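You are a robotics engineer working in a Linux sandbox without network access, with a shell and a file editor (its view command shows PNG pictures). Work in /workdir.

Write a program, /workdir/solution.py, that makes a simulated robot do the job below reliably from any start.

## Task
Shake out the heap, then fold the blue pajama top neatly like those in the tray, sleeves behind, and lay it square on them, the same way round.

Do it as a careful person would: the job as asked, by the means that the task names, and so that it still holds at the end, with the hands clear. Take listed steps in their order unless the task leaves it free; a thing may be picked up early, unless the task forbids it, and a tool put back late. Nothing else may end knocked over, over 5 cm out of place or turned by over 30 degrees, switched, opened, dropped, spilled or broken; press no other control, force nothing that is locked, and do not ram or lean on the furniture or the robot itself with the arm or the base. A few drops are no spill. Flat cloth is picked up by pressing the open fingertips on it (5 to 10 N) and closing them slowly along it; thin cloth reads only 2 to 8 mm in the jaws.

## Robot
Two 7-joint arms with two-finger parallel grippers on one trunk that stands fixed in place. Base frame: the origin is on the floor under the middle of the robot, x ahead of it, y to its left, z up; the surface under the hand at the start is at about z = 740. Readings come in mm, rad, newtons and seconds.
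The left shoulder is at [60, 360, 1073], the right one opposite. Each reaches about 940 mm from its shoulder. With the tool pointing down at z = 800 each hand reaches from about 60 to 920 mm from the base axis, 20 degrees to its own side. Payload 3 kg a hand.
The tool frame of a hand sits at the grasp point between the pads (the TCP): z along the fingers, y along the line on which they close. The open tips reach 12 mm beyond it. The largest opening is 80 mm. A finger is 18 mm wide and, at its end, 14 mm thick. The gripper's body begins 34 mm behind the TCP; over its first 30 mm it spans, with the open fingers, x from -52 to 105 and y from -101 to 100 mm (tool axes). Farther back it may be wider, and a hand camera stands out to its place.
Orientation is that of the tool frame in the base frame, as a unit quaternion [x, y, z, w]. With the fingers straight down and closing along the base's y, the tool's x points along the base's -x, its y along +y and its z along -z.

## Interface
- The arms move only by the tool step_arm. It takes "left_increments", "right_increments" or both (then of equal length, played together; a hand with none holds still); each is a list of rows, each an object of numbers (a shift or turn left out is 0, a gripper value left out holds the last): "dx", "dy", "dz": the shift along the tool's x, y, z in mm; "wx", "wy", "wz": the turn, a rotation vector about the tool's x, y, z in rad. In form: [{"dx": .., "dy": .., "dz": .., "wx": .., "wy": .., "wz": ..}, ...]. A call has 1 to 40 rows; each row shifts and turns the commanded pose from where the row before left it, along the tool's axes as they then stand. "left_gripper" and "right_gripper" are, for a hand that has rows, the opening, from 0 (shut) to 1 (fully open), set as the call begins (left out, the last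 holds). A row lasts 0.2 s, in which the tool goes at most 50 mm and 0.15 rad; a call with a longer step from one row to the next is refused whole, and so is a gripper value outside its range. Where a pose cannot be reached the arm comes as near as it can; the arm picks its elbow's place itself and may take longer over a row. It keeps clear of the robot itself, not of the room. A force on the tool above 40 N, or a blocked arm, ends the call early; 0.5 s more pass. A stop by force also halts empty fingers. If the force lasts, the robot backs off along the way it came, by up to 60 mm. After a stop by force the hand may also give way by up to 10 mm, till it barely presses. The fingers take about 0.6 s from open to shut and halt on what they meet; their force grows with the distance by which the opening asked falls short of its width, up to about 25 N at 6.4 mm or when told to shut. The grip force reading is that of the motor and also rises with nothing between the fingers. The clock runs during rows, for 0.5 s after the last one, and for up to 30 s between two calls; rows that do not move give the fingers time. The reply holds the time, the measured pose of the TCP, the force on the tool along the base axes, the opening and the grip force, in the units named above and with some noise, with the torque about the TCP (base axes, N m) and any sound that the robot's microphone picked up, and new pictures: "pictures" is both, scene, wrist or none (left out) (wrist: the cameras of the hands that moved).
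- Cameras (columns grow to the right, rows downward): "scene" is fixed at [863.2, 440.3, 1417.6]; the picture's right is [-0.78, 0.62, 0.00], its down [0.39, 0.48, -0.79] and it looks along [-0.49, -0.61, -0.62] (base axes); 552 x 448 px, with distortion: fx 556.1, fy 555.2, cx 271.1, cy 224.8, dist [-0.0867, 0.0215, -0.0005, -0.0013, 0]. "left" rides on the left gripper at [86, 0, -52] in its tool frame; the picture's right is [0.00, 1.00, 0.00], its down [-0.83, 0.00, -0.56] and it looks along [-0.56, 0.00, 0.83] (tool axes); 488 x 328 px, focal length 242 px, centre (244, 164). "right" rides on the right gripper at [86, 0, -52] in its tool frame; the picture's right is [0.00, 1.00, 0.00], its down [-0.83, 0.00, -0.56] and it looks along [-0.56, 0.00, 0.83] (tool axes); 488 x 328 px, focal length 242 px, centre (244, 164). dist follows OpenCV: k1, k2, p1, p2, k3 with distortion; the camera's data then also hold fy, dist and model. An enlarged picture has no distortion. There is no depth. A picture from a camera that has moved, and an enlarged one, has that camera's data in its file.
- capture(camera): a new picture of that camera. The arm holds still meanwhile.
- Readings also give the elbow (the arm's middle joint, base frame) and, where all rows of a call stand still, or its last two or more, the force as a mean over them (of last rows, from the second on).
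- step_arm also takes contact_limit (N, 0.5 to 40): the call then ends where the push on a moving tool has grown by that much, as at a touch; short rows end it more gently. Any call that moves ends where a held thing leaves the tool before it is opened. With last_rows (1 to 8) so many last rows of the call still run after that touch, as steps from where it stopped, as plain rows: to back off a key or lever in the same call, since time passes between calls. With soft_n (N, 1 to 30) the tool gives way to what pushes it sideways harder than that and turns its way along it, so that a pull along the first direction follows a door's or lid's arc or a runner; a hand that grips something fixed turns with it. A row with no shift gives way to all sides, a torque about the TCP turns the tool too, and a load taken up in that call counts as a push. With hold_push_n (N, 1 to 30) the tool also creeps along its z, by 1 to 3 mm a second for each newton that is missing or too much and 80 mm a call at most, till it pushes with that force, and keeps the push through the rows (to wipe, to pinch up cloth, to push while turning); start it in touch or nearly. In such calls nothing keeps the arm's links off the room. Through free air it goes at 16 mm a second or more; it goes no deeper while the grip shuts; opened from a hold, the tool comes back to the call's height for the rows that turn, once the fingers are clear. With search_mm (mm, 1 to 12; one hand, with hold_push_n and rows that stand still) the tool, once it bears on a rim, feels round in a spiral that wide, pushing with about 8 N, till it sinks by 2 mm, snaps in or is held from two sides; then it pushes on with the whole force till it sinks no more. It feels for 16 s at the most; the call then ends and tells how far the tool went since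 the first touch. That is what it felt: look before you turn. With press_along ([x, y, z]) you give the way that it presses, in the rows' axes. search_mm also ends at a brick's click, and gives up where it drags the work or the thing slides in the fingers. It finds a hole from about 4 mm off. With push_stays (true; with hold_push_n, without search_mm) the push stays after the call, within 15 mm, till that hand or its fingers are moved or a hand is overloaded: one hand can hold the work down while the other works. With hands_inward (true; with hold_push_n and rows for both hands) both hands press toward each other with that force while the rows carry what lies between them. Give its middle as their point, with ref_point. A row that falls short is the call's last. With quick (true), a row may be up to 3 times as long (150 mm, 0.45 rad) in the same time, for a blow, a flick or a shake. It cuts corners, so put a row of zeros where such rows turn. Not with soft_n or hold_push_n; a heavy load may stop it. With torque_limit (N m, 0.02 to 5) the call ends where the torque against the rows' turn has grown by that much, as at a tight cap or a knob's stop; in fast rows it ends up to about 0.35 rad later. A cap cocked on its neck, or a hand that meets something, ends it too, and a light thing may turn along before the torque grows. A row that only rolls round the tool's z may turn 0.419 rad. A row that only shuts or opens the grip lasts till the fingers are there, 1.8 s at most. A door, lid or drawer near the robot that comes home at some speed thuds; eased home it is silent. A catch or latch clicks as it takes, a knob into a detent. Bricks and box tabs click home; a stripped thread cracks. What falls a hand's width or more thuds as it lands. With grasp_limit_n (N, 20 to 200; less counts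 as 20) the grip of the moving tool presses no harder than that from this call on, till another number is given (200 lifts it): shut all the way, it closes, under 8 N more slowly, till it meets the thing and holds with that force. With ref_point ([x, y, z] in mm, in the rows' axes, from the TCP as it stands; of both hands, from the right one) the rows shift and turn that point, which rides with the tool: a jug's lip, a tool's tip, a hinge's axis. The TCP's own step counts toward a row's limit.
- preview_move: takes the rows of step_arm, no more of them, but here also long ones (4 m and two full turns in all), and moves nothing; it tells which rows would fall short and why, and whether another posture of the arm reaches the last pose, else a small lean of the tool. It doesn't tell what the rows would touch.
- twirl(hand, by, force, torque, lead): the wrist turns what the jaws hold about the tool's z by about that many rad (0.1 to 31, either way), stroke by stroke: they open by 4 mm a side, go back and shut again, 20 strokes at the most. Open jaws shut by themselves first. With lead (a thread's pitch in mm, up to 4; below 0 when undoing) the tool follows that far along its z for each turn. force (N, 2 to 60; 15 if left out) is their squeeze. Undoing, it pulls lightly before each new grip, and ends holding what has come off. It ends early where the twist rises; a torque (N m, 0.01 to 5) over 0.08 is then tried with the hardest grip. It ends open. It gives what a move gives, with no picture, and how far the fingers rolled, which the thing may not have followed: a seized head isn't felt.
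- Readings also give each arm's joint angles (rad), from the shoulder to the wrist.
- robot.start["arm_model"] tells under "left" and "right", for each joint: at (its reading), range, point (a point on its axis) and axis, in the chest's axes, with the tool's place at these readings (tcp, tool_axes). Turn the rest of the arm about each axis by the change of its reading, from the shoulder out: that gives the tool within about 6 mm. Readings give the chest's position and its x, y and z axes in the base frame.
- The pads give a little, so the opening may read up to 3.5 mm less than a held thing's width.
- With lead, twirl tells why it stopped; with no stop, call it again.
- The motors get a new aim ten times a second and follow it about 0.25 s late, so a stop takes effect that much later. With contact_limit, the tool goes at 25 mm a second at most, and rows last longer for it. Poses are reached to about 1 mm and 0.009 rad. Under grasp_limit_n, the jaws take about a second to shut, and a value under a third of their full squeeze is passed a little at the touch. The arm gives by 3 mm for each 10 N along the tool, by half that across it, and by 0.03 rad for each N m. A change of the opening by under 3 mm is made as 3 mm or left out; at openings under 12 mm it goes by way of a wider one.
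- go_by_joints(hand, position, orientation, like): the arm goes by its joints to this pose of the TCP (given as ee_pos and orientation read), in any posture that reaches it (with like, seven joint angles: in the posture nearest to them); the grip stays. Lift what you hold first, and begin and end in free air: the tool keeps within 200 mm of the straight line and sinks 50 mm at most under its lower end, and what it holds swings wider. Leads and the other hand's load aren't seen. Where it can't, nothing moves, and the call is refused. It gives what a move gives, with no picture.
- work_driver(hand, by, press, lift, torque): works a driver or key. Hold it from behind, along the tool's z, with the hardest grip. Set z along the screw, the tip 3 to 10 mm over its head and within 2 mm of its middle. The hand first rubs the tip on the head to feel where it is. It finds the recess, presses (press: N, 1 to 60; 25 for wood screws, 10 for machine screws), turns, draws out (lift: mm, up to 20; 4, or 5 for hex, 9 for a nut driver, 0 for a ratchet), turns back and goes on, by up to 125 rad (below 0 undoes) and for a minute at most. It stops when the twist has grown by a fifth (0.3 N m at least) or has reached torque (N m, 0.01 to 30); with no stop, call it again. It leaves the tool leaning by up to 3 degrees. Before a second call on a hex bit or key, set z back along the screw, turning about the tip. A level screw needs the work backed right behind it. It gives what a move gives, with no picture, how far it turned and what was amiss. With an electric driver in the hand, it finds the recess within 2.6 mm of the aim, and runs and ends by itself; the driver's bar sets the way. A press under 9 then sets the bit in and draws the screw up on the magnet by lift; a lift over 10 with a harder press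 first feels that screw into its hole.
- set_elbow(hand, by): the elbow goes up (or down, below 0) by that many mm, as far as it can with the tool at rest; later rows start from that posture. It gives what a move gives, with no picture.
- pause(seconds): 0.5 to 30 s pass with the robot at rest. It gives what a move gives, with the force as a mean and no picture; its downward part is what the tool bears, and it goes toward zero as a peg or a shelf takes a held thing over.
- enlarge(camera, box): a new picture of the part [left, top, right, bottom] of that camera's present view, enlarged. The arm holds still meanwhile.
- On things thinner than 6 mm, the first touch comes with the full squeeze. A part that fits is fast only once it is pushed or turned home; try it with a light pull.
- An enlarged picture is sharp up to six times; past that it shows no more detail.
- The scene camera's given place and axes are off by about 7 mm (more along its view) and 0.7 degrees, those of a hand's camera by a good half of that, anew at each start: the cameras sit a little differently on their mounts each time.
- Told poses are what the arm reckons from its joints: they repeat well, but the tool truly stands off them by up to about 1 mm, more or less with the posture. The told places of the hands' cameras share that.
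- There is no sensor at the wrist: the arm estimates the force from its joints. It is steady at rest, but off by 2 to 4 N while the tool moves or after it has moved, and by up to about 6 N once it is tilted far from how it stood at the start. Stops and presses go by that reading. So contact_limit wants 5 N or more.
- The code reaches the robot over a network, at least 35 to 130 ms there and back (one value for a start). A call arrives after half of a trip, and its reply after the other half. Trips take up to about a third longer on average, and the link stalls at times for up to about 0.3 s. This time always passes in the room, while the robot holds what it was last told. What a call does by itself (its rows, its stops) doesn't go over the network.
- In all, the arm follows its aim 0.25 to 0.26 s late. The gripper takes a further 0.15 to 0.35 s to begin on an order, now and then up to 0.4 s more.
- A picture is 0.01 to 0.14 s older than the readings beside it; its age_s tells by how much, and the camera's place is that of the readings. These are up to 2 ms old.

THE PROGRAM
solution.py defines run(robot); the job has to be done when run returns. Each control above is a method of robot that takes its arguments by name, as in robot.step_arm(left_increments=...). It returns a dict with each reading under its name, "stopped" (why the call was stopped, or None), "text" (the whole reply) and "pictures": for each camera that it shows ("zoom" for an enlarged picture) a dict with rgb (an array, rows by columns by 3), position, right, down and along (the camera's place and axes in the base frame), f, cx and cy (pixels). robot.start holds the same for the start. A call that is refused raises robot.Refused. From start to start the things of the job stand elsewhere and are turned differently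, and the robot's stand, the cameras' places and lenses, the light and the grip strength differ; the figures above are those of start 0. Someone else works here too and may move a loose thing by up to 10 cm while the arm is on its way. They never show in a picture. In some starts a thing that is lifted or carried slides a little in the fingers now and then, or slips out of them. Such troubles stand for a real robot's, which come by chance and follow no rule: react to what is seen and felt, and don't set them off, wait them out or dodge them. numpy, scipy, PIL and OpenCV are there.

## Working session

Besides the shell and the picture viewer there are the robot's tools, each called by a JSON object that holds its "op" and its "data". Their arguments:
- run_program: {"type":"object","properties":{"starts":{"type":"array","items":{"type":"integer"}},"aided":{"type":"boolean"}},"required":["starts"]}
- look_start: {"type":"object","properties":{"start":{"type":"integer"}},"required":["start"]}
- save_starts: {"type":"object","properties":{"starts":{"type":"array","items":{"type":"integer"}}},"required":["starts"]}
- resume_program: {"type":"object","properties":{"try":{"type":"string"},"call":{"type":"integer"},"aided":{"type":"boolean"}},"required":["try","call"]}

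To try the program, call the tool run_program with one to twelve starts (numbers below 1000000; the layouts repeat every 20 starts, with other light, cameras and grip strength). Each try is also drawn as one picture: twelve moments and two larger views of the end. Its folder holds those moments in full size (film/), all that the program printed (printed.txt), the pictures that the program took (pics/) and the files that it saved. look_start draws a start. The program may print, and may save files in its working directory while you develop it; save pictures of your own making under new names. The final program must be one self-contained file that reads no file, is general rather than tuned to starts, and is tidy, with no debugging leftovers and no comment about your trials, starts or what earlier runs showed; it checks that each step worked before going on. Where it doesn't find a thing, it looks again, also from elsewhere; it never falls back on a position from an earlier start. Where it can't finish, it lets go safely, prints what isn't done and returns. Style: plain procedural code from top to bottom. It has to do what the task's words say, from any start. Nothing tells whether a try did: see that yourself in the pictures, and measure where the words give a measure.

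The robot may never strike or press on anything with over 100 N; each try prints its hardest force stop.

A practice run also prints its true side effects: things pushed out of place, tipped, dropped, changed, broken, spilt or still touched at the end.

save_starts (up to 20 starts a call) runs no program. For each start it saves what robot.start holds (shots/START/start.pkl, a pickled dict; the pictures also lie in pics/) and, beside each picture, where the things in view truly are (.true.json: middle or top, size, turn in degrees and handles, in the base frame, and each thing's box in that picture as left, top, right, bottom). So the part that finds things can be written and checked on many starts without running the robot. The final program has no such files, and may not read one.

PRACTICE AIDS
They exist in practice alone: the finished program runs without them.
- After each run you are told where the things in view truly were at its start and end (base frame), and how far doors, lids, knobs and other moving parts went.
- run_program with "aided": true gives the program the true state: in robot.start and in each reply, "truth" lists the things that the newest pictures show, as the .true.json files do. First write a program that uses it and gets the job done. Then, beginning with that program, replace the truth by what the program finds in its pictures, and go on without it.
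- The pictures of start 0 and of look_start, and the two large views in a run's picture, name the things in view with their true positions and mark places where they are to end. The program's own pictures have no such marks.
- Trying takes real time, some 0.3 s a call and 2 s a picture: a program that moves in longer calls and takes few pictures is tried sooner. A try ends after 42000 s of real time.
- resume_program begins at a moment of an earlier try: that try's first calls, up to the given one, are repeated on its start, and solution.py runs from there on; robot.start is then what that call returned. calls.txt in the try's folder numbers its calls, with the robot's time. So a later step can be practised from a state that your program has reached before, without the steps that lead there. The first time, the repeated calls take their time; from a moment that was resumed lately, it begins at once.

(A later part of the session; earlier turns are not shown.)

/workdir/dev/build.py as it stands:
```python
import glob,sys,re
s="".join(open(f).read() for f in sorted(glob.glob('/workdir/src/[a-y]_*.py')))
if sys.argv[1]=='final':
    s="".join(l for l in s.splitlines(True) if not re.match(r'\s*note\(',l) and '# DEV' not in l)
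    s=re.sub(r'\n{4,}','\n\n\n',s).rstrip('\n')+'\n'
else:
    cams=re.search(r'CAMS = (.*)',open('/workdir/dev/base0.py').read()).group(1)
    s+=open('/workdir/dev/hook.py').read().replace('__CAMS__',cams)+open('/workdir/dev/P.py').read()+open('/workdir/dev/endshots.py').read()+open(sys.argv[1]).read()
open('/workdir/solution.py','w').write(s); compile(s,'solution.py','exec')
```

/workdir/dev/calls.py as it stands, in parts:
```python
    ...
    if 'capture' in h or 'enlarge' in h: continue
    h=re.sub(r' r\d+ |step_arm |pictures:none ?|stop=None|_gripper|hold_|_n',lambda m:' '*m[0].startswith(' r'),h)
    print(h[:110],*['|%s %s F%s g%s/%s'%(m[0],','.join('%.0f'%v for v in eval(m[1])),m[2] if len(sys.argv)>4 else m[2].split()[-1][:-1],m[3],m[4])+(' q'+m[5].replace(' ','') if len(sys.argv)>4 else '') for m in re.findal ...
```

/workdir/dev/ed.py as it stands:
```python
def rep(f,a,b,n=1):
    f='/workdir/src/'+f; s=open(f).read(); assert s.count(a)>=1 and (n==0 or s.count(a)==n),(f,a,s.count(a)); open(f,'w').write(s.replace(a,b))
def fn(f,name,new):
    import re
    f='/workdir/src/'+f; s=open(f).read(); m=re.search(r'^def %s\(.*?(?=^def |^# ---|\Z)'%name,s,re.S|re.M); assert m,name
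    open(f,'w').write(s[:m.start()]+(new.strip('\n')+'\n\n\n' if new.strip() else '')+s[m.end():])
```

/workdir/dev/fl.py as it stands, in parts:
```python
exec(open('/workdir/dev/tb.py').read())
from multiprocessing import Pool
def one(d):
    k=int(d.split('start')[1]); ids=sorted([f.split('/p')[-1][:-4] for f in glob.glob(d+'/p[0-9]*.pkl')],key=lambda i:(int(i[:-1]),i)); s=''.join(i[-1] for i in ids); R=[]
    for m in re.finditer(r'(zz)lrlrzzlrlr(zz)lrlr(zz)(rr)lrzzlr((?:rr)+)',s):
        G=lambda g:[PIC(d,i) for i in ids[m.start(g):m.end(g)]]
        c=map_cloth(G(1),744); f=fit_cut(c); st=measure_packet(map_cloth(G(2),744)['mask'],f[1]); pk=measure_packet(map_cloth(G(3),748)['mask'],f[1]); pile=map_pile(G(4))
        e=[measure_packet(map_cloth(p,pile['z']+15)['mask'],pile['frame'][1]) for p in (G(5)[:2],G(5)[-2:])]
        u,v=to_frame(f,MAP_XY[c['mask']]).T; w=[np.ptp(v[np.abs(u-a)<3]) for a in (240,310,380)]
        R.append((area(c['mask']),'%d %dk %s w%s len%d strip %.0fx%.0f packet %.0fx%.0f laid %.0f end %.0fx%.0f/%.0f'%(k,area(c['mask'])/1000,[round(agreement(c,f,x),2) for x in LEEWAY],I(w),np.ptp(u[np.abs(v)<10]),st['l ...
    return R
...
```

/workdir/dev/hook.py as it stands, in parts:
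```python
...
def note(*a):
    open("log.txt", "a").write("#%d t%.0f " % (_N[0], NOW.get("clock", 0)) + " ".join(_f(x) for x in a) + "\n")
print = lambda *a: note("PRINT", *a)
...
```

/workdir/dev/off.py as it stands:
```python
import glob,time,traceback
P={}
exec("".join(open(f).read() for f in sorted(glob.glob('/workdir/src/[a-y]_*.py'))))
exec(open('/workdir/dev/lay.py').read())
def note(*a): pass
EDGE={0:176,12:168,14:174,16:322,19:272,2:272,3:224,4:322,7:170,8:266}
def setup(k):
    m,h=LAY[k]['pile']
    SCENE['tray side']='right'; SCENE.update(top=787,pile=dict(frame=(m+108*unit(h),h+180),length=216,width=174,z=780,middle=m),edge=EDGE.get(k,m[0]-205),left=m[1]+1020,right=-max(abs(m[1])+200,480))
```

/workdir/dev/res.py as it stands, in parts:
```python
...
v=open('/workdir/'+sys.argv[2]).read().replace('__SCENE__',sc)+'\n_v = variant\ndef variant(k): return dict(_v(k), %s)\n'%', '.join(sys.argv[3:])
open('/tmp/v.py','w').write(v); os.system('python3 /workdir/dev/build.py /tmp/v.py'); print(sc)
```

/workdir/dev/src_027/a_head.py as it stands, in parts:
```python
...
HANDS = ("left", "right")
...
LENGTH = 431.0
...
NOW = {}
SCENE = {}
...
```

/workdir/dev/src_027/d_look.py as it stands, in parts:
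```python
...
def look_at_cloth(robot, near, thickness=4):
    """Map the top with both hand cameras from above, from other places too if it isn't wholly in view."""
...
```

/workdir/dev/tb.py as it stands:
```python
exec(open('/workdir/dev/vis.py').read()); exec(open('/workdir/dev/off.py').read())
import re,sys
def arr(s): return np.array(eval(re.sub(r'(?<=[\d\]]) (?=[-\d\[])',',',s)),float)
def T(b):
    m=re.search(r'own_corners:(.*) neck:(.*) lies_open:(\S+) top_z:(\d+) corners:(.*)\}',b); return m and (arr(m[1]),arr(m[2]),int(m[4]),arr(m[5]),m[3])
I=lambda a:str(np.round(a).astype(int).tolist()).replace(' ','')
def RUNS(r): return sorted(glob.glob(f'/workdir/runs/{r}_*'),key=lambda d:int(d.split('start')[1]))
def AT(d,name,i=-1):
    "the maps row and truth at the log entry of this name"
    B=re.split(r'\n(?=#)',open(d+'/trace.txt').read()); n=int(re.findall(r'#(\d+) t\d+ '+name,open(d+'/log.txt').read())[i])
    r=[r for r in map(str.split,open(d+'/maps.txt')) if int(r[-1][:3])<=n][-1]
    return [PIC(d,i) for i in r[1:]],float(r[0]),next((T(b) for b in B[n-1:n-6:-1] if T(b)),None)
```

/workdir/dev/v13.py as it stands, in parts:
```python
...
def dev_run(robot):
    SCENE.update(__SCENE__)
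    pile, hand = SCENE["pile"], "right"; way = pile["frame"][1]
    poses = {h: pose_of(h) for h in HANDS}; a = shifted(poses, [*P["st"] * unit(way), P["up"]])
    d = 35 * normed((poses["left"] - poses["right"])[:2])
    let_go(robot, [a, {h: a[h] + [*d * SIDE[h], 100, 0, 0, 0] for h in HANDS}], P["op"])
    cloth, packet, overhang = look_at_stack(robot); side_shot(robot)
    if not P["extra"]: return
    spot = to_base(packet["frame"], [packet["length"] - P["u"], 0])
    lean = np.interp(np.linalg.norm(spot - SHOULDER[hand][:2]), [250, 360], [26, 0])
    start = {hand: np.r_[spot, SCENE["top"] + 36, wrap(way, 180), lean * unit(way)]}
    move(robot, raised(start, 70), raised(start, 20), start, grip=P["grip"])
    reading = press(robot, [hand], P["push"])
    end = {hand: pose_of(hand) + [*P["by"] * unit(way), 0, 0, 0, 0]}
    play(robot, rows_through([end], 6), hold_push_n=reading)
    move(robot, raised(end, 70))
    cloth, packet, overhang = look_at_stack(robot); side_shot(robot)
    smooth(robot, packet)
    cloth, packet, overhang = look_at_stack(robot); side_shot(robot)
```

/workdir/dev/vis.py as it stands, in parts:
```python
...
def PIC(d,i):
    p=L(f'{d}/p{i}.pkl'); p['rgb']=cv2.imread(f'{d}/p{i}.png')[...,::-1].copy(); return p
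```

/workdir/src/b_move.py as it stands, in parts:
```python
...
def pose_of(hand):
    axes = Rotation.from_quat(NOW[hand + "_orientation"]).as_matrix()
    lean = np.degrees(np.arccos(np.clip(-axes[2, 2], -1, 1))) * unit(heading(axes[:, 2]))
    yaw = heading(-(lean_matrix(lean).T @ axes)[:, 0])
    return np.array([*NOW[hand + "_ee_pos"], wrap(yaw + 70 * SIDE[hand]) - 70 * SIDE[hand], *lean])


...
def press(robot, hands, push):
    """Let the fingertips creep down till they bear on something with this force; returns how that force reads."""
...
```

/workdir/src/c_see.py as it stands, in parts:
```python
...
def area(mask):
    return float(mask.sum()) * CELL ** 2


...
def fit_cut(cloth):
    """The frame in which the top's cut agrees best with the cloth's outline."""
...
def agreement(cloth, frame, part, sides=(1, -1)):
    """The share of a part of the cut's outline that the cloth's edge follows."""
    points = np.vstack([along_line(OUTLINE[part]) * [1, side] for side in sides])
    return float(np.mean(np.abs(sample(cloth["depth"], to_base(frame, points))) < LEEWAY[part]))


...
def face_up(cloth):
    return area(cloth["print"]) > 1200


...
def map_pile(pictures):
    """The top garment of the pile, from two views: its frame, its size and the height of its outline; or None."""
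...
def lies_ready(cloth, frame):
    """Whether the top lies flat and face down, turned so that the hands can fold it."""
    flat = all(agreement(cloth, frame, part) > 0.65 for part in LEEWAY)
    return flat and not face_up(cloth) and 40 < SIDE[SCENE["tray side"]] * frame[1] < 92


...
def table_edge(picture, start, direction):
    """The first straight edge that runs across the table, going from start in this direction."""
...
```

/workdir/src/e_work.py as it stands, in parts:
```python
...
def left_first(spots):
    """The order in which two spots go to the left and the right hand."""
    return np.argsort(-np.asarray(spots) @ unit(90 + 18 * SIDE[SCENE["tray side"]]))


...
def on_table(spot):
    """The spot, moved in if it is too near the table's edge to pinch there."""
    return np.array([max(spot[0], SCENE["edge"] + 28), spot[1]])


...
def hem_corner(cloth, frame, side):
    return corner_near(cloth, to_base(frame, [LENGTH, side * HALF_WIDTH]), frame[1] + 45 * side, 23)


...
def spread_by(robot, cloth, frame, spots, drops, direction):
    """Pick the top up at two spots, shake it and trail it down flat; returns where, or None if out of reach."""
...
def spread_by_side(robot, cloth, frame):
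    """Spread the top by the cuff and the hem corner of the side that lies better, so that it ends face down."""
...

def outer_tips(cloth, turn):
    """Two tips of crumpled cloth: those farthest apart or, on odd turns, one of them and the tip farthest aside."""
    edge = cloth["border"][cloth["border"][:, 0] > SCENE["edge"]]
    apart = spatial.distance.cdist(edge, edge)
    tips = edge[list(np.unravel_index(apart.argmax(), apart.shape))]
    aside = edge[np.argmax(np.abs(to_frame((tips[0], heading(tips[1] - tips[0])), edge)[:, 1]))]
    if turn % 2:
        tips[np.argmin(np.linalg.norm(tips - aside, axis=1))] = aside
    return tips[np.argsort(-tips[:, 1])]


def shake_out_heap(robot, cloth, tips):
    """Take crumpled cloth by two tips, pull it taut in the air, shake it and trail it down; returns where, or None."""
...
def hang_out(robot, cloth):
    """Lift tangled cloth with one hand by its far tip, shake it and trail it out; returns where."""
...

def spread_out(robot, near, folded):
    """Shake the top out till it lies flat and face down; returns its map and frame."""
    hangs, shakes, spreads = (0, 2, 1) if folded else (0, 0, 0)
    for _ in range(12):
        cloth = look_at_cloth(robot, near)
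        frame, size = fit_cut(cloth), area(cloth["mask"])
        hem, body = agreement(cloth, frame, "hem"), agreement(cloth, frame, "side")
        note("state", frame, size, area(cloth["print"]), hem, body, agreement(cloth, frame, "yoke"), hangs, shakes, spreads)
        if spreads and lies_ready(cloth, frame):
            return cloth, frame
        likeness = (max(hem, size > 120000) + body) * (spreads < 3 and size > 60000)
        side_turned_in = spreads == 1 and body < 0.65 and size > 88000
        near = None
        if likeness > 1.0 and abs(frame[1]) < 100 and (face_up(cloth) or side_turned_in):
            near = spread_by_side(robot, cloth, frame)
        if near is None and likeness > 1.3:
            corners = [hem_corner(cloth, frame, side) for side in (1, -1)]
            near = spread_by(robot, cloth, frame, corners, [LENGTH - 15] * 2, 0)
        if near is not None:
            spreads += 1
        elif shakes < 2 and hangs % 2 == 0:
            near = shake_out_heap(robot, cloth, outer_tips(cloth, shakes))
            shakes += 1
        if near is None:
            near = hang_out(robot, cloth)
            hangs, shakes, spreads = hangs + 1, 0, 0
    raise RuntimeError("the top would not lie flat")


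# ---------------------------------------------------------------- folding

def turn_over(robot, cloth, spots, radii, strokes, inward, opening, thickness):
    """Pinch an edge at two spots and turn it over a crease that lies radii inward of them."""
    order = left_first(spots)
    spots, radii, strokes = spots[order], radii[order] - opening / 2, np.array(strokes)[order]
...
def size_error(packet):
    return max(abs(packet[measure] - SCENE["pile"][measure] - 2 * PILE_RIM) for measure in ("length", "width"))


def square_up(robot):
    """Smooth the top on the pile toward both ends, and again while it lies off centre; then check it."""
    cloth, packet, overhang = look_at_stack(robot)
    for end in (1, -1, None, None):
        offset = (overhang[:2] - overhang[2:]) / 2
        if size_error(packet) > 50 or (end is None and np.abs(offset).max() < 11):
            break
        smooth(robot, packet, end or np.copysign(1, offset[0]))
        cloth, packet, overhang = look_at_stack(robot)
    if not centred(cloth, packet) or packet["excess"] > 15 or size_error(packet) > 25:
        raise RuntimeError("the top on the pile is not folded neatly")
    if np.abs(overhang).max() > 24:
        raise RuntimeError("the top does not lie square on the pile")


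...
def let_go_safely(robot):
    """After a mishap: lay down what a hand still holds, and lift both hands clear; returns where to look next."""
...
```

```bash
cd /workdir && python3 - <<'E'
import sys; sys.path.insert(0,'dev')
from ed import *
fn('e_work.py','outer_tips','''
def outer_tips(cloth, trailed):
    """The two tips of crumpled cloth that lie farthest apart; of trailed cloth, one is from the end that hung down."""
    edge = cloth["border"][cloth["border"][:, 0] > SCENE["edge"]]
    far = edge[edge[:, 0] >= edge[:, 0].min() + 0.7 * trailed * np.ptp(edge[:, 0])]
    apart = spatial.distance.cdist(edge, far)
    i, j = np.unravel_index(apart.argmax(), apart.shape)
    return np.array(sorted([edge[i], far[j]], key=lambda tip: -tip[1]))
''')
fn('e_work.py','spread_out','''
def spread_out(robot, near, folded):
    """Shake the top out till it lies flat and face down; returns its map and frame.

    Where its cut shows, it is spread by two corners. Else it is shaken by two tips; if it is folded
    or stays tangled, it is first hung out twice, which brings out two of its true ends.
    """
    hangs_due, shakes, spreads = (2, 0, 1) if folded else (0, 0, 0)
    for _ in range(12):
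        cloth = look_at_cloth(robot, near)
        frame, size = fit_cut(cloth), area(cloth["mask"])
        hem, body = agreement(cloth, frame, "hem"), agreement(cloth, frame, "side")
        note("state", frame, size, area(cloth["print"]), hem, body, agreement(cloth, frame, "yoke"), hangs_due, shakes, spreads)
        if spreads and lies_ready(cloth, frame):
            return cloth, frame
        likeness = (hem + body + (size > 112000)) * (spreads < 3 and size > 60000)
        side_turned_in = spreads == 1 and body < 0.65 and size > 88000
        half_open = size > 75000
        near = None
        if likeness > 1.0 and abs(frame[1]) < 100 and (face_up(cloth) or side_turned_in):
            near = spread_by_side(robot, cloth, frame)
        if near is None and likeness > 1.3:
            corners = [hem_corner(cloth, frame, side) for side in (1, -1)]
            near = spread_by(robot, cloth, frame, corners, [LENGTH - 15] * 2, 0)
        if near is not None:
            spreads += 1
        elif shakes < 3 and (half_open or not hangs_due):
            near = shake_out_heap(robot, cloth, outer_tips(cloth, half_open or shakes > 0))
            hangs_due, shakes, spreads = 0, shakes + 1, 0
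        if near is None:
            near = hang_out(robot, cloth)
            hangs_due, shakes, spreads = (hangs_due - 1) % 2, 0, 0
    raise RuntimeError("the top would not lie flat")
''')
rep('e_work.py','''        if size_error(packet) > 50 or (end is None and np.abs(offset).max() < 11):''','''        stretched = end is None or (end < 0 and overhang[0] + overhang[2] > 6)
        if size_error(packet) > 50 or (stretched and np.abs(offset).max() < 11):''')
rep('e_work.py','size_error(packet) > 25:','size_error(packet) > 22:')
E
cat > dev/res2.py <<'E'
# res2.py rundir variantfile : dev build for a resume of a clean run (after imp.py), with the scene that it measured
exec(open('/workdir/dev/tb.py').read()); import os
d='/workdir/runs/'+sys.argv[1]; ids=sorted([f.split('/p')[-1][:-4] for f in glob.glob(d+'/p[0-9]*.pkl')],key=lambda i:(int(i[:-1]),i))
p=[PIC(d,i) for i in ids[1:4]]; pile=map_pile(p[:2]); b=pile['middle']-[0,190]; s=np.array([500.,250])
sc={'pile':pile,'top':780,'tray side':'right','edge':table_edge(p[2],s,180)[0],'left':table_edge(p[2],s,90)[1],'right':np.clip(table_edge(p[1],b,-90)[1],b[1]-90,b[1]+90)}
sc=repr(sc).replace('array(','np.array('); print(sc)
open('/tmp/v.py','w').write(open('/workdir/'+sys.argv[2]).read().replace('__SCENE__',sc)); os.system('python3 /workdir/dev/build.py /tmp/v.py')
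E
cat > dev/v14.py <<'E'

def variant(k): return {}
def dev_run(robot):
    SCENE.update(__SCENE__)
    note("start", *[NOW[h + x] for h in HANDS for x in ("_joint angles", "_elbow")])
    cloth = look_at_cloth(robot, pose_of("left")[:2] - [0, 165])
    try: near = hang_out(robot, cloth)
    except RuntimeError as e:
        note("MISHAP", str(e)); near = let_go_safely(robot)
    spread_out(robot, near, False)
E
python3 dev/res2.py 028_start5008 dev/v14.py
```

```text
{'pile': {'frame': (np.array([ 586.66345253, -496.23554176]), np.float64(179.23610073005244)), 'middle': np.array([ 478.6160314 , -494.79490796]), 'length': 216.11404986407507, 'width': 173.23802213361012, 'excess': 3.5729436086463835, 'fill': np.float64(0.9635897234480612), 'z': 776.0023273320177}, 'top': 780, 'tray side': 'right', 'edge': np.float64(286.0), 'left': np.float64(490.0), 'right': np.float64(-774.7949079553134)}
```

{"op": "resume_program", "data": {"try": "028_start5008", "call": 919, "aided": true}}

```text
start 5008: the program ran to its end; ended at 1300 s after 26 calls; force stops 1, the hardest at 40 N; side effects: none; picture: runs/029_start5008/film.png
truly, at the start (base frame, mm): blue pajama top middle [704.0, -213.0, 772.0], its own corners (two of the hem, then the upper outer ends) [[625.0, -205.0, 741.0], [698.0, -209.0, 741.0], [738.0, -318.0, 741.0], [662.0, -129.0, 741.0]], the middle of its top edge [784.0, -249.0, 745.0], 21% lying open; folded red pajama top middle [476.0, -488.0, 776.0], turned -92.0 degrees; folded yellow pajama top middle [475.0, -499.0, 755.0], turned -94.0 degrees; valet tray middle [475.0, -493.0, 747.0], turned -93.0 degrees
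truly, at the end (base frame, mm): blue pajama top middle [512.0, 95.0, 758.0], its own corners (two of the hem, then the upper outer ends) [[322.0, 198.0, 771.0], [518.0, 51.0, 780.0], [684.0, -45.0, 752.0], [557.0, 173.0, 754.0]], the middle of its top edge [589.0, 37.0, 752.0], 34% lying open; folded red pajama top middle [476.0, -489.0, 776.0], turned -92.0 degrees
```

```bash
cd /workdir && cut -c1-260 runs/029_start5008/log.txt; grep -v "^    T" runs/029_start5008/trace.txt | cut -c1-200 | grep -v "capture\|enlarge" | sed 's/ r[0-9]* step_arm//; s/ stop=None//'
```

```text
#0 t1266 variant -1 {}
#0 t1266 start [0.83 -0.22 -0.50 2.02 -0.24 1.36 -1.17] [90 386 1397] [0.29 0.02 0.27 1.78 -0.13 1.42 -0.98] [136 -314 1387]
#26 t1300 EXC ost recent call last):
  File "solution.py", line 1192, in run
    try: (globals().get("dev_run") or _run)(_Spy(robot))
         ~~~~~~~~~~~~~~~~~~~~~~~~~~~~~~~~~~^^^^^^^^^^^^^
  File "solution.py", line 1211, in dev_run
    spread_out(robot, near, False)
    ~~~~~~~~~~^^^^^^^^^^^^^^^^^^^^
  File "solution.py", line 923, in spread_out
    cloth = look_at_cloth(robot, near)
  File "solution.py", line 563, in look_at_cloth
    move(robot, poses, grip=80)
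    ~~~~^^^^^^^^^^^^^^^^^^^^^^^
  File "solution.py", line 285, in move
    raise RuntimeError(stopped)
RuntimeError: stopped in row 3 (left hand): the arm was blocked (forearm on something outside); the commanded pose is now the measured one

#26 t1300 real 5297
#1 t1266.6 1 {left_gripper:1.00 right_gripper:1.00}
    l [539.7, 244.4, 1170.2] F[-0.40 -0.30 0.20] gap 80.0 0.1 q[0.8, -0.2, -0.5, 2.0, -0.2, 1.4, -1.2] el[91 385 1397]
    r [539.3, -84.8, 1170.0] F[2.00 1.30 1.20] gap 80.0 0.0 q[0.3, 0.0, 0.3, 1.8, -0.1, 1.4, -1.0] el[134 -315 1388]
    ! hardest press of base, trunk or arm so far: 43 N
    ! stops so far: 5
#2 t1267.5 r5191 set_elbow 0 {hand:left by:200}
    l [539.9, 244.5, 1170.1] F[-0.40 -0.20 0.10] gap 80.0 0.2 q[0.8, -0.2, -0.5, 2.0, -0.2, 1.4, -1.2] el[91 384 1397]
    r [539.2, -84.9, 1169.9] F[1.60 1.10 -0.10] gap 80.0 0.1 q[0.3, 0.0, 0.3, 1.8, -0.1, 1.4, -1.0] el[133 -315 1388]
    ! left hand out of reach, approached as far as the arm can: row 1
    ! hardest press of base, trunk or arm so far: 43 N
    ! stops so far: 5
#7 t1269.7 5 {left_gripper:1.00 right_gripper:1.00}
    l [564.7, 237.0, 1169.5] F[-1.00 0.40 0.30] gap 80.0 0.1 q[0.8, -0.2, -0.5, 2.0, -0.1, 1.3, -1.3] el[106 373 1396]
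    r [565.0, -268.9, 1170.5] F[1.60 0 0.60] gap 80.0 0.0 q[0.1, -0.2, 0.1, 2.0, -0.0, 1.3, -1.4] el[93 -351 1398]
    ! hardest press of base, trunk or arm so far: 43 N
    ! stops so far: 5
#8 t1270.6 r5193 set_elbow 0 {hand:left by:200}
    l [564.8, 236.8, 1169.3] F[-0.60 0.20 0.30] gap 80.0 0.1 q[0.8, -0.2, -0.5, 2.0, -0.1, 1.3, -1.2] el[106 373 1396]
    r [565.0, -268.2, 1170.2] F[1.90 0.10 0.50] gap 80.0 0.1 q[0.1, -0.2, 0.1, 2.0, -0.0, 1.3, -1.4] el[93 -351 1398]
    ! left hand out of reach, approached as far as the arm can: row 1
    ! hardest press of base, trunk or arm so far: 43 N
    ! stops so far: 5
#9 t1271.5 1 {left_gripper:1.00 right_gripper:1.00}
    l [569.8, 235.6, 1171.1] F[-0.20 -0.10 0.60] gap 80.0 0.0 q[0.8, -0.1, -0.6, 2.0, -0.1, 1.3, -1.3] el[108 371 1396]
    r [570.5, -304.7, 1170.0] F[3 1.10 -0.40] gap 80.0 0.1 q[0.1, -0.2, 0.0, 2.0, 0.0, 1.3, -1.5] el[92 -356 1398]
    ! hardest press of base, trunk or arm so far: 43 N
    ! stops so far: 5
#10 t1272.4 r5195 set_elbow 0 {hand:left by:200}
    l [570.0, 235.4, 1170.5] F[-0.50 0.10 0.40] gap 80.0 0.1 q[0.8, -0.1, -0.6, 2.0, -0.1, 1.3, -1.3] el[108 371 1396]
    r [570.7, -304.8, 1169.9] F[3 -0.10 -0.70] gap 80.0 0.0 q[0.1, -0.2, 0.0, 2.0, 0.0, 1.3, -1.5] el[92 -356 1398]
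    ! left hand out of reach, approached as far as the arm can: row 1
    ! hardest press of base, trunk or arm so far: 43 N
    ! stops so far: 5
#11 t1274.7 5 {left_gripper:0.55}
    l [558.6, 140.9, 1007.0] F[-0.30 0.90 -0.80] gap 44.0 0.1 q[0.8, 0.1, -0.4, 2.2, 0.0, 0.9, -0.6] el[150 311 1383]
    r [570.6, -304.9, 1169.9] F[0.70 -0.20 -0.50] gap 80.0 0.1 q[0.1, -0.2, 0.0, 2.0, 0.0, 1.3, -1.5] el[92 -356 1398]
    ! hardest press of base, trunk or arm so far: 43 N
    ! stops so far: 5
#12 t1276.2 4 {left_gripper:0.55}
    l [550.8, 64.6, 873.9] F[-0.50 0.80 0.80] gap 44.0 0.1 q[1.0, 0.4, -0.4, 2.1, 0.3, 0.7, -0.2] el[198 222 1335]
    r [570.5, -304.8, 1170.0] F[-1.10 -0.60 0.20] gap 80.0 0.0 q[0.1, -0.2, 0.0, 2.0, 0.0, 1.3, -1.5] el[92 -356 1398]
    ! hardest press of base, trunk or arm so far: 43 N
    ! stops so far: 5
#14 t1277.9 4 {}
    l [550.8, 65.9, 778.8] F[0.40 0.20 0.30] gap 44.0 0.1 q[0.9, 0.6, -0.3, 2.1, 0.4, 0.5, -0.3] el[233 185 1288]
    r [570.8, -304.9, 1169.9] F[1.30 0.60 0] gap 80.0 0.1 q[0.1, -0.2, 0.0, 2.0, 0.0, 1.3, -1.5] el[92 -356 1398]
    ! hardest press of base, trunk or arm so far: 43 N
    ! stops so far: 5
#15 t1279.1 3 {hold_push_n:7}
    l [550.6, 65.6, 770.5] F[0.20 -0.70 0.50] gap 44.0 0.1 q[0.9, 0.6, -0.3, 2.1, 0.4, 0.5, -0.3] el[237 183 1283]
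    r [570.7, -305.0, 1169.9] F[1.20 0.70 0] gap 80.0 0.1 q[0.1, -0.2, 0.0, 2.0, 0.0, 1.3, -1.5] el[92 -356 1398]
    ! hardest press of base, trunk or arm so far: 43 N
    ! stops so far: 5
#16 t1280.3 3 {hold_push_n:7}
    l [551.0, 65.7, 761.7] F[0.40 -0.30 0.40] gap 44.0 0.2 q[0.9, 0.6, -0.3, 2.1, 0.4, 0.5, -0.3] el[241 181 1277]
    r [570.7, -305.0, 1169.8] F[1.30 0.70 0] gap 80.0 0.0 q[0.1, -0.2, 0.0, 2.0, 0.0, 1.3, -1.5] el[92 -356 1398]
    ! hardest press of base, trunk or arm so far: 43 N
    ! stops so far: 5
#17 t1281.5 3 {hold_push_n:7}
    l [550.9, 66.3, 753.7] F[0.90 0.30 0.10] gap 44.0 0.1 q[0.9, 0.7, -0.3, 2.1, 0.4, 0.5, -0.3] el[245 179 1272]
    r [570.6, -304.9, 1169.9] F[1.00 0.70 0] gap 80.0 0.1 q[0.1, -0.2, 0.0, 2.0, 0.0, 1.3, -1.5] el[92 -356 1398]
    ! hardest press of base, trunk or arm so far: 43 N
    ! stops so far: 5
#18 t1282.8 3 {hold_push_n:7}
    l [550.9, 66.4, 752.0] F[-1.70 2.90 9] gap 44.0 0.1 q[0.9, 0.7, -0.3, 2.1, 0.4, 0.5, -0.3] el[246 179 1271]
    r [570.4, -304.9, 1170.0] F[1.10 0.70 0] gap 80.0 0.1 q[0.1, -0.2, 0.0, 2.0, 0.0, 1.3, -1.5] el[92 -356 1398]
    ! hardest press of base, trunk or arm so far: 43 N
    ! stops so far: 5
#19 t1284.6 1 {hold_push_n:7 left_gripper:0} stop=stopped in row 1 (left hand): the force on the tool passed its limit at 40 N (the readings are from after the stop); the commanded pose
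    l [550.8, 66.4, 752.1] F[0.40 4 4] gap 6.4 0.1 q[0.9, 0.7, -0.3, 2.1, 0.4, 0.5, -0.3] el[246 179 1272]
    r [570.6, -305.0, 1169.9] F[0.40 0.20 0.90] gap 80.0 0.0 q[0.1, -0.2, 0.0, 2.0, 0.0, 1.3, -1.5] el[92 -356 1398]
    ! hardest press of base, trunk or arm so far: 43 N
    ! stops so far: 6, the hardest at 40 N
    ! stopped in row 1 (left hand): the force on the tool passed its limit at 40 N (the readings are from after the stop); the commanded pose is now the measured one
#20 t1285.6 2 {right_gripper:1.00}
    l [550.8, 66.4, 752.2] F[0.60 0.50 -0.20] gap 5.2 5.6 q[0.9, 0.7, -0.3, 2.1, 0.4, 0.5, -0.3] el[246 180 1272]
    r [570.4, -366.6, 1169.8] F[0.90 2.60 1.00] gap 80.0 0.0 q[0.0, -0.2, -0.1, 2.0, -0.0, 1.3, -1.6] el[91 -363 1398]
    ! hardest press of base, trunk or arm so far: 43 N
    ! stops so far: 6, the hardest at 40 N
#21 t1289.2 14 {left_gripper:0}
    l [709.9, -35.3, 1239.7] F[1.00 0.50 -1.10] gap 5.2 5.8 q[0.9, 0.4, -0.4, 1.3, 0.2, 1.0, -0.3] el[209 233 1334]
    r [570.0, -367.0, 1170.1] F[1.60 0.70 -1.40] gap 80.0 0.1 q[0.0, -0.2, -0.1, 2.0, -0.0, 1.3, -1.6] el[90 -363 1398]
    ! hardest press of base, trunk or arm so far: 43 N
    ! stops so far: 6, the hardest at 40 N
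#22 t1291.2 7 {quick:True}
    l [710.4, -35.4, 1239.8] F[1.80 -0.40 -2.70] gap 5.2 5.3 q[0.9, 0.4, -0.5, 1.3, 0.2, 1.0, -0.3] el[209 232 1334]
    r [570.6, -367.3, 1169.2] F[1.00 0.90 0.50] gap 80.0 0.1 q[0.0, -0.2, -0.1, 2.0, -0.0, 1.3, -1.6] el[90 -363 1398]
    ! hardest press of base, trunk or arm so far: 43 N
    ! stops so far: 6, the hardest at 40 N
#23 t1295.7 15 {left_gripper:0}
    l [371.1, 190.3, 779.3] F[0.10 -0.70 0.10] gap 5.2 5.8 q[0.9, 0.2, -0.3, 2.8, 0.4, 0.1, -0.6] el[175 255 1360]
    r [570.1, -366.8, 1170.1] F[1.40 2.10 1.00] gap 80.0 0.0 q[0.0, -0.2, -0.1, 2.0, -0.0, 1.3, -1.6] el[90 -363 1398]
    ! hardest press of base, trunk or arm so far: 43 N
    ! stops so far: 6, the hardest at 40 N
#24 t1296.9 1 {left_gripper:0.50}
    l [371.1, 190.3, 779.3] F[0 -0.70 0] gap 40.0 0.1 q[0.9, 0.2, -0.3, 2.8, 0.4, 0.1, -0.6] el[175 255 1360]
    r [570.1, -366.9, 1170.1] F[1.40 2.10 1.00] gap 80.0 0.1 q[0.0, -0.2, -0.1, 2.0, -0.0, 1.3, -1.6] el[90 -363 1398]
    ! hardest press of base, trunk or arm so far: 43 N
    ! stops so far: 6, the hardest at 40 N
#25 t1298.5 5 {}
    l [369.7, 189.8, 899.9] F[0.40 0.60 -0.10] gap 40.0 0.1 q[1.0, -0.3, -0.5, 2.8, -0.2, 0.6, -0.1] el[86 396 1397]
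    r [570.2, -367.0, 1169.9] F[-0.70 0.20 1.20] gap 80.0 0.1 q[0.0, -0.2, -0.1, 2.0, -0.0, 1.3, -1.6] el[90 -363 1398]
    ! hardest press of base, trunk or arm so far: 43 N
    ! stops so far: 6, the hardest at 40 N
#26 t1299.7 5 {left_gripper:1.00 right_gripper:1.00} stop=stopped in row 3 (left hand): the arm was blocked (forearm on something outside); the commanded pose is now the measured one
    l [397.3, 199.2, 942.2] F[0 1.00 -0.80] gap 80.0 0.0 q[1.0, -0.3, -0.5, 2.7, -0.3, 0.7, -0.2] el[74 415 1395]
    r [564.4, -314.6, 1171.0] F[1.10 0.50 1.50] gap 80.0 0.0 q[0.1, -0.2, 0.0, 2.0, -0.0, 1.3, -1.5] el[86 -357 1399]
    ! the left forearm leant on something, up to 30 N
    ! hardest press of base, trunk or arm so far: 43 N
    ! stops so far: 7, the hardest at 40 N
    ! stopped in row 3 (left hand): the arm was blocked (forearm on something outside); the commanded pose is now the measured one
```

```bash
cd /workdir && cat > dev/elb.py <<'E'
exec(open('/workdir/dev/tb.py').read())
for d in sum(map(RUNS,sys.argv[1:]),[]):
    t=open(d+'/trace.txt').read(); B=re.split(r'\n(?=#)',t); log=open(d+'/log.txt').read(); m=re.search(r'right:(-\d+) left:(\d+)',log); W={'r':float(m[1]),'l':float(m[2])}; o=d.split('start')[1]
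    N=[(int(a),b) for a,b in re.findall(r'#(\d+) t\d+ (?!plan)(\w+)',log)]
    for h,s in (('l',1),('r',-1)):
        R=[(s*(W[h]-arr(m[3])[1]),i+1,eval(m[1]),eval(m[2])) for i,b in enumerate(B) if (m:=re.search(r'^\s+%s (\[.*?\]) F.* q(\[.*?\]) el(\[.*?\])'%h,b,re.M))]
        if min(R)[0]<150:
            r=min(R); n=[x for x in N if x[0]<r[1]][-1]; o+=' | %s wall %d gap %d at #%d(%s+%d) %s q%s n<115:%d maxq3 %.1f'%(h,W[h],r[0],r[1],n[1],r[1]-n[0],I(r[2]),r[3][:3],sum(x[0]<115 for x in R),max(abs(x[3][2]) for x in R))
    print(o,'E%d/%d'%(t.count('set_elbow'),len(B)),set(re.findall(r'! (the .*leant.*|hardest press.*)',t)) or '')
E
python3 dev/elb.py 023 025
```

```text
100 E4/227 
101 | r wall -493 gap 89 at #153(carry+20) [335,-323,927] q[0.3, -0.4, -0.3] n<115:6 maxq3 0.4 E3/215 
102 E4/162 
103 E7/168 
107 | r wall -636 gap 69 at #480(carry+9) [462,-99,1076] q[-1.5, 0.8, 2.0] n<115:2 maxq3 2.8 E19/541 
108 | l wall 488 gap 113 at #192(carry+29) [570,270,1170] q[0.7, -0.2, -0.5] n<115:29 maxq3 0.6 E14/225 
109 E1/161 
112 E3/164 
114 E5/163 
117 | r wall -525 gap 127 at #146(carry+21) [360,-347,926] q[0.2, -0.4, -0.3] n<115:0 maxq3 0.5 E6/176 
119 | r wall -469 gap 106 at #3(variant+3) [501,-360,1170] q[0.2, -0.1, -0.2] n<115:4 maxq3 0.4 E4/226 
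128 | l wall 496 gap 111 at #133(strip+10) [554,221,828] q[-0.3, 0.5, 0.5] n<115:1 maxq3 0.5 E6/212 
202 E2/192 
203 E1/198 
204 E4/195 
205 E1/172 
206 | r wall -601 gap 145 at #349(carry+10) [452,-72,1055] q[1.5, -0.5, -0.9] n<115:0 maxq3 1.2 E8/394 
207 E7/331 
208 | l wall 492 gap 101 at #141(strip+19) [534,310,833] q[-0.3, 0.4, 0.4] n<115:7 maxq3 0.6 E9/258 
210 E5/175 
213 E3/173 
214 E5/191 
216 E3/170 
218 | r wall -587 gap 142 at #137(carry+17) [316,-412,919] q[0.4, -0.5, -0.7] n<115:0 maxq3 0.8 E2/172 
```

```bash
cd /workdir && ls && ls dev | head -100 && ls runs | tail -8 && wc -l src/*.py && diff -r src dev/src_027 | head -200
```

```text
dev
pics
runs
shots
solution.py
src
start0
P.py
air_common.py
base0.py
build.py
calls.py
cl.py
dry.py
e1.py
e2.py
e3.py
e4.py
e5.py
ed.py
elb.py
ends.py
endshots.py
faults.py
fin.py
fin_020.png
fin_020.txt
fin_026.png
fin_026.txt
fin_027.png
fin_027.txt
fin_028.png
fin_028.txt
fl.py
grid.py
grid.sh
gridshow.py
hem.py
hook.py
imp.py
kin.py
lay.py
lg.sh
mm.py
mont.py
off.py
ov.py
pin.py
pk.py
pr.py
probe.py
reh.py
reh.sh
res.py
res2.py
rp.py
rv.py
sd.py
seq.py
sim.py
sk.py
sk2.py
solution_019.py
solution_026.py
solution_027.py
src_009
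src_012
src_013
src_015
src_018
src_019
src_026
src_027
st.py
states.py
story.py
tab.py
tb.py
top.py
tr.py
tru.py
tru2.py
v1.py
v10.py
v11.py
v12.py
v13.py
v14.py
v2.py
v3.py
v4.py
v5.py
v6.py
v7.py
v8.py
v9.py
vis.py
world.py
zs.py
028_start5012
028_start5015
028_start5017
028_start5019
028_start5027
028_start5033
028_start5036
029_start5008
   86 src/a_head.py
  215 src/b_move.py
  236 src/c_see.py
  108 src/d_look.py
  499 src/e_work.py
 1144 total
diff -r src/e_work.py dev/src_027/e_work.py
194,195c194,195
< def outer_tips(cloth, trailed):
<     """The two tips of crumpled cloth that lie farthest apart; of trailed cloth, one is from the end that hung down."""
---
> def outer_tips(cloth, turn):
>     """Two tips of crumpled cloth: those farthest apart or, on odd turns, one of them and the tip farthest aside."""
197,200c197,202
<     far = edge[edge[:, 0] >= edge[:, 0].min() + 0.7 * trailed * np.ptp(edge[:, 0])]
<     apart = spatial.distance.cdist(edge, far)
<     i, j = np.unravel_index(apart.argmax(), apart.shape)
<     return np.array(sorted([edge[i], far[j]], key=lambda tip: -tip[1]))
---
>     apart = spatial.distance.cdist(edge, edge)
>     tips = edge[list(np.unravel_index(apart.argmax(), apart.shape))]
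>     aside = edge[np.argmax(np.abs(to_frame((tips[0], heading(tips[1] - tips[0])), edge)[:, 1]))]
>     if turn % 2:
>         tips[np.argmin(np.linalg.norm(tips - aside, axis=1))] = aside
>     return tips[np.argsort(-tips[:, 1])]
271,276c273,274
<     """Shake the top out till it lies flat and face down; returns its map and frame.
< 
<     Where its cut shows, it is spread by two corners. Else it is shaken by two tips; if it is folded
<     or stays tangled, it is first hung out twice, which brings out two of its true ends.
<     """
<     hangs_due, shakes, spreads = (2, 0, 1) if folded else (0, 0, 0)
---
>     """Shake the top out till it lies flat and face down; returns its map and frame."""
>     hangs, shakes, spreads = (0, 2, 1) if folded else (0, 0, 0)
281c279
<         note("state", frame, size, area(cloth["print"]), hem, body, agreement(cloth, frame, "yoke"), hangs_due, shakes, spreads)
---
>         note("state", frame, size, area(cloth["print"]), hem, body, agreement(cloth, frame, "yoke"), hangs, shakes, spreads)
284c282
<         likeness = (hem + body + (size > 112000)) * (spreads < 3 and size > 60000)
---
>         likeness = (max(hem, size > 120000) + body) * (spreads < 3 and size > 60000)
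286d283
<         half_open = size > 75000
295,297c292,294
<         elif shakes < 3 and (half_open or not hangs_due):
<             near = shake_out_heap(robot, cloth, outer_tips(cloth, half_open or shakes > 0))
<             hangs_due, shakes, spreads = 0, shakes + 1, 0
---
>         elif shakes < 2 and hangs % 2 == 0:
>             near = shake_out_heap(robot, cloth, outer_tips(cloth, shakes))
>             shakes += 1
300c297
<             hangs_due, shakes, spreads = (hangs_due - 1) % 2, 0, 0
---
>             hangs, shakes, spreads = hangs + 1, 0, 0
443,444c440
<         stretched = end is None or (end < 0 and overhang[0] + overhang[2] > 6)
<         if size_error(packet) > 50 or (stretched and np.abs(offset).max() < 11):
---
>         if size_error(packet) > 50 or (end is None and np.abs(offset).max() < 11):
448c444
<     if not centred(cloth, packet) or packet["excess"] > 15 or size_error(packet) > 22:
---
>     if not centred(cloth, packet) or packet["excess"] > 15 or size_error(packet) > 25:
```

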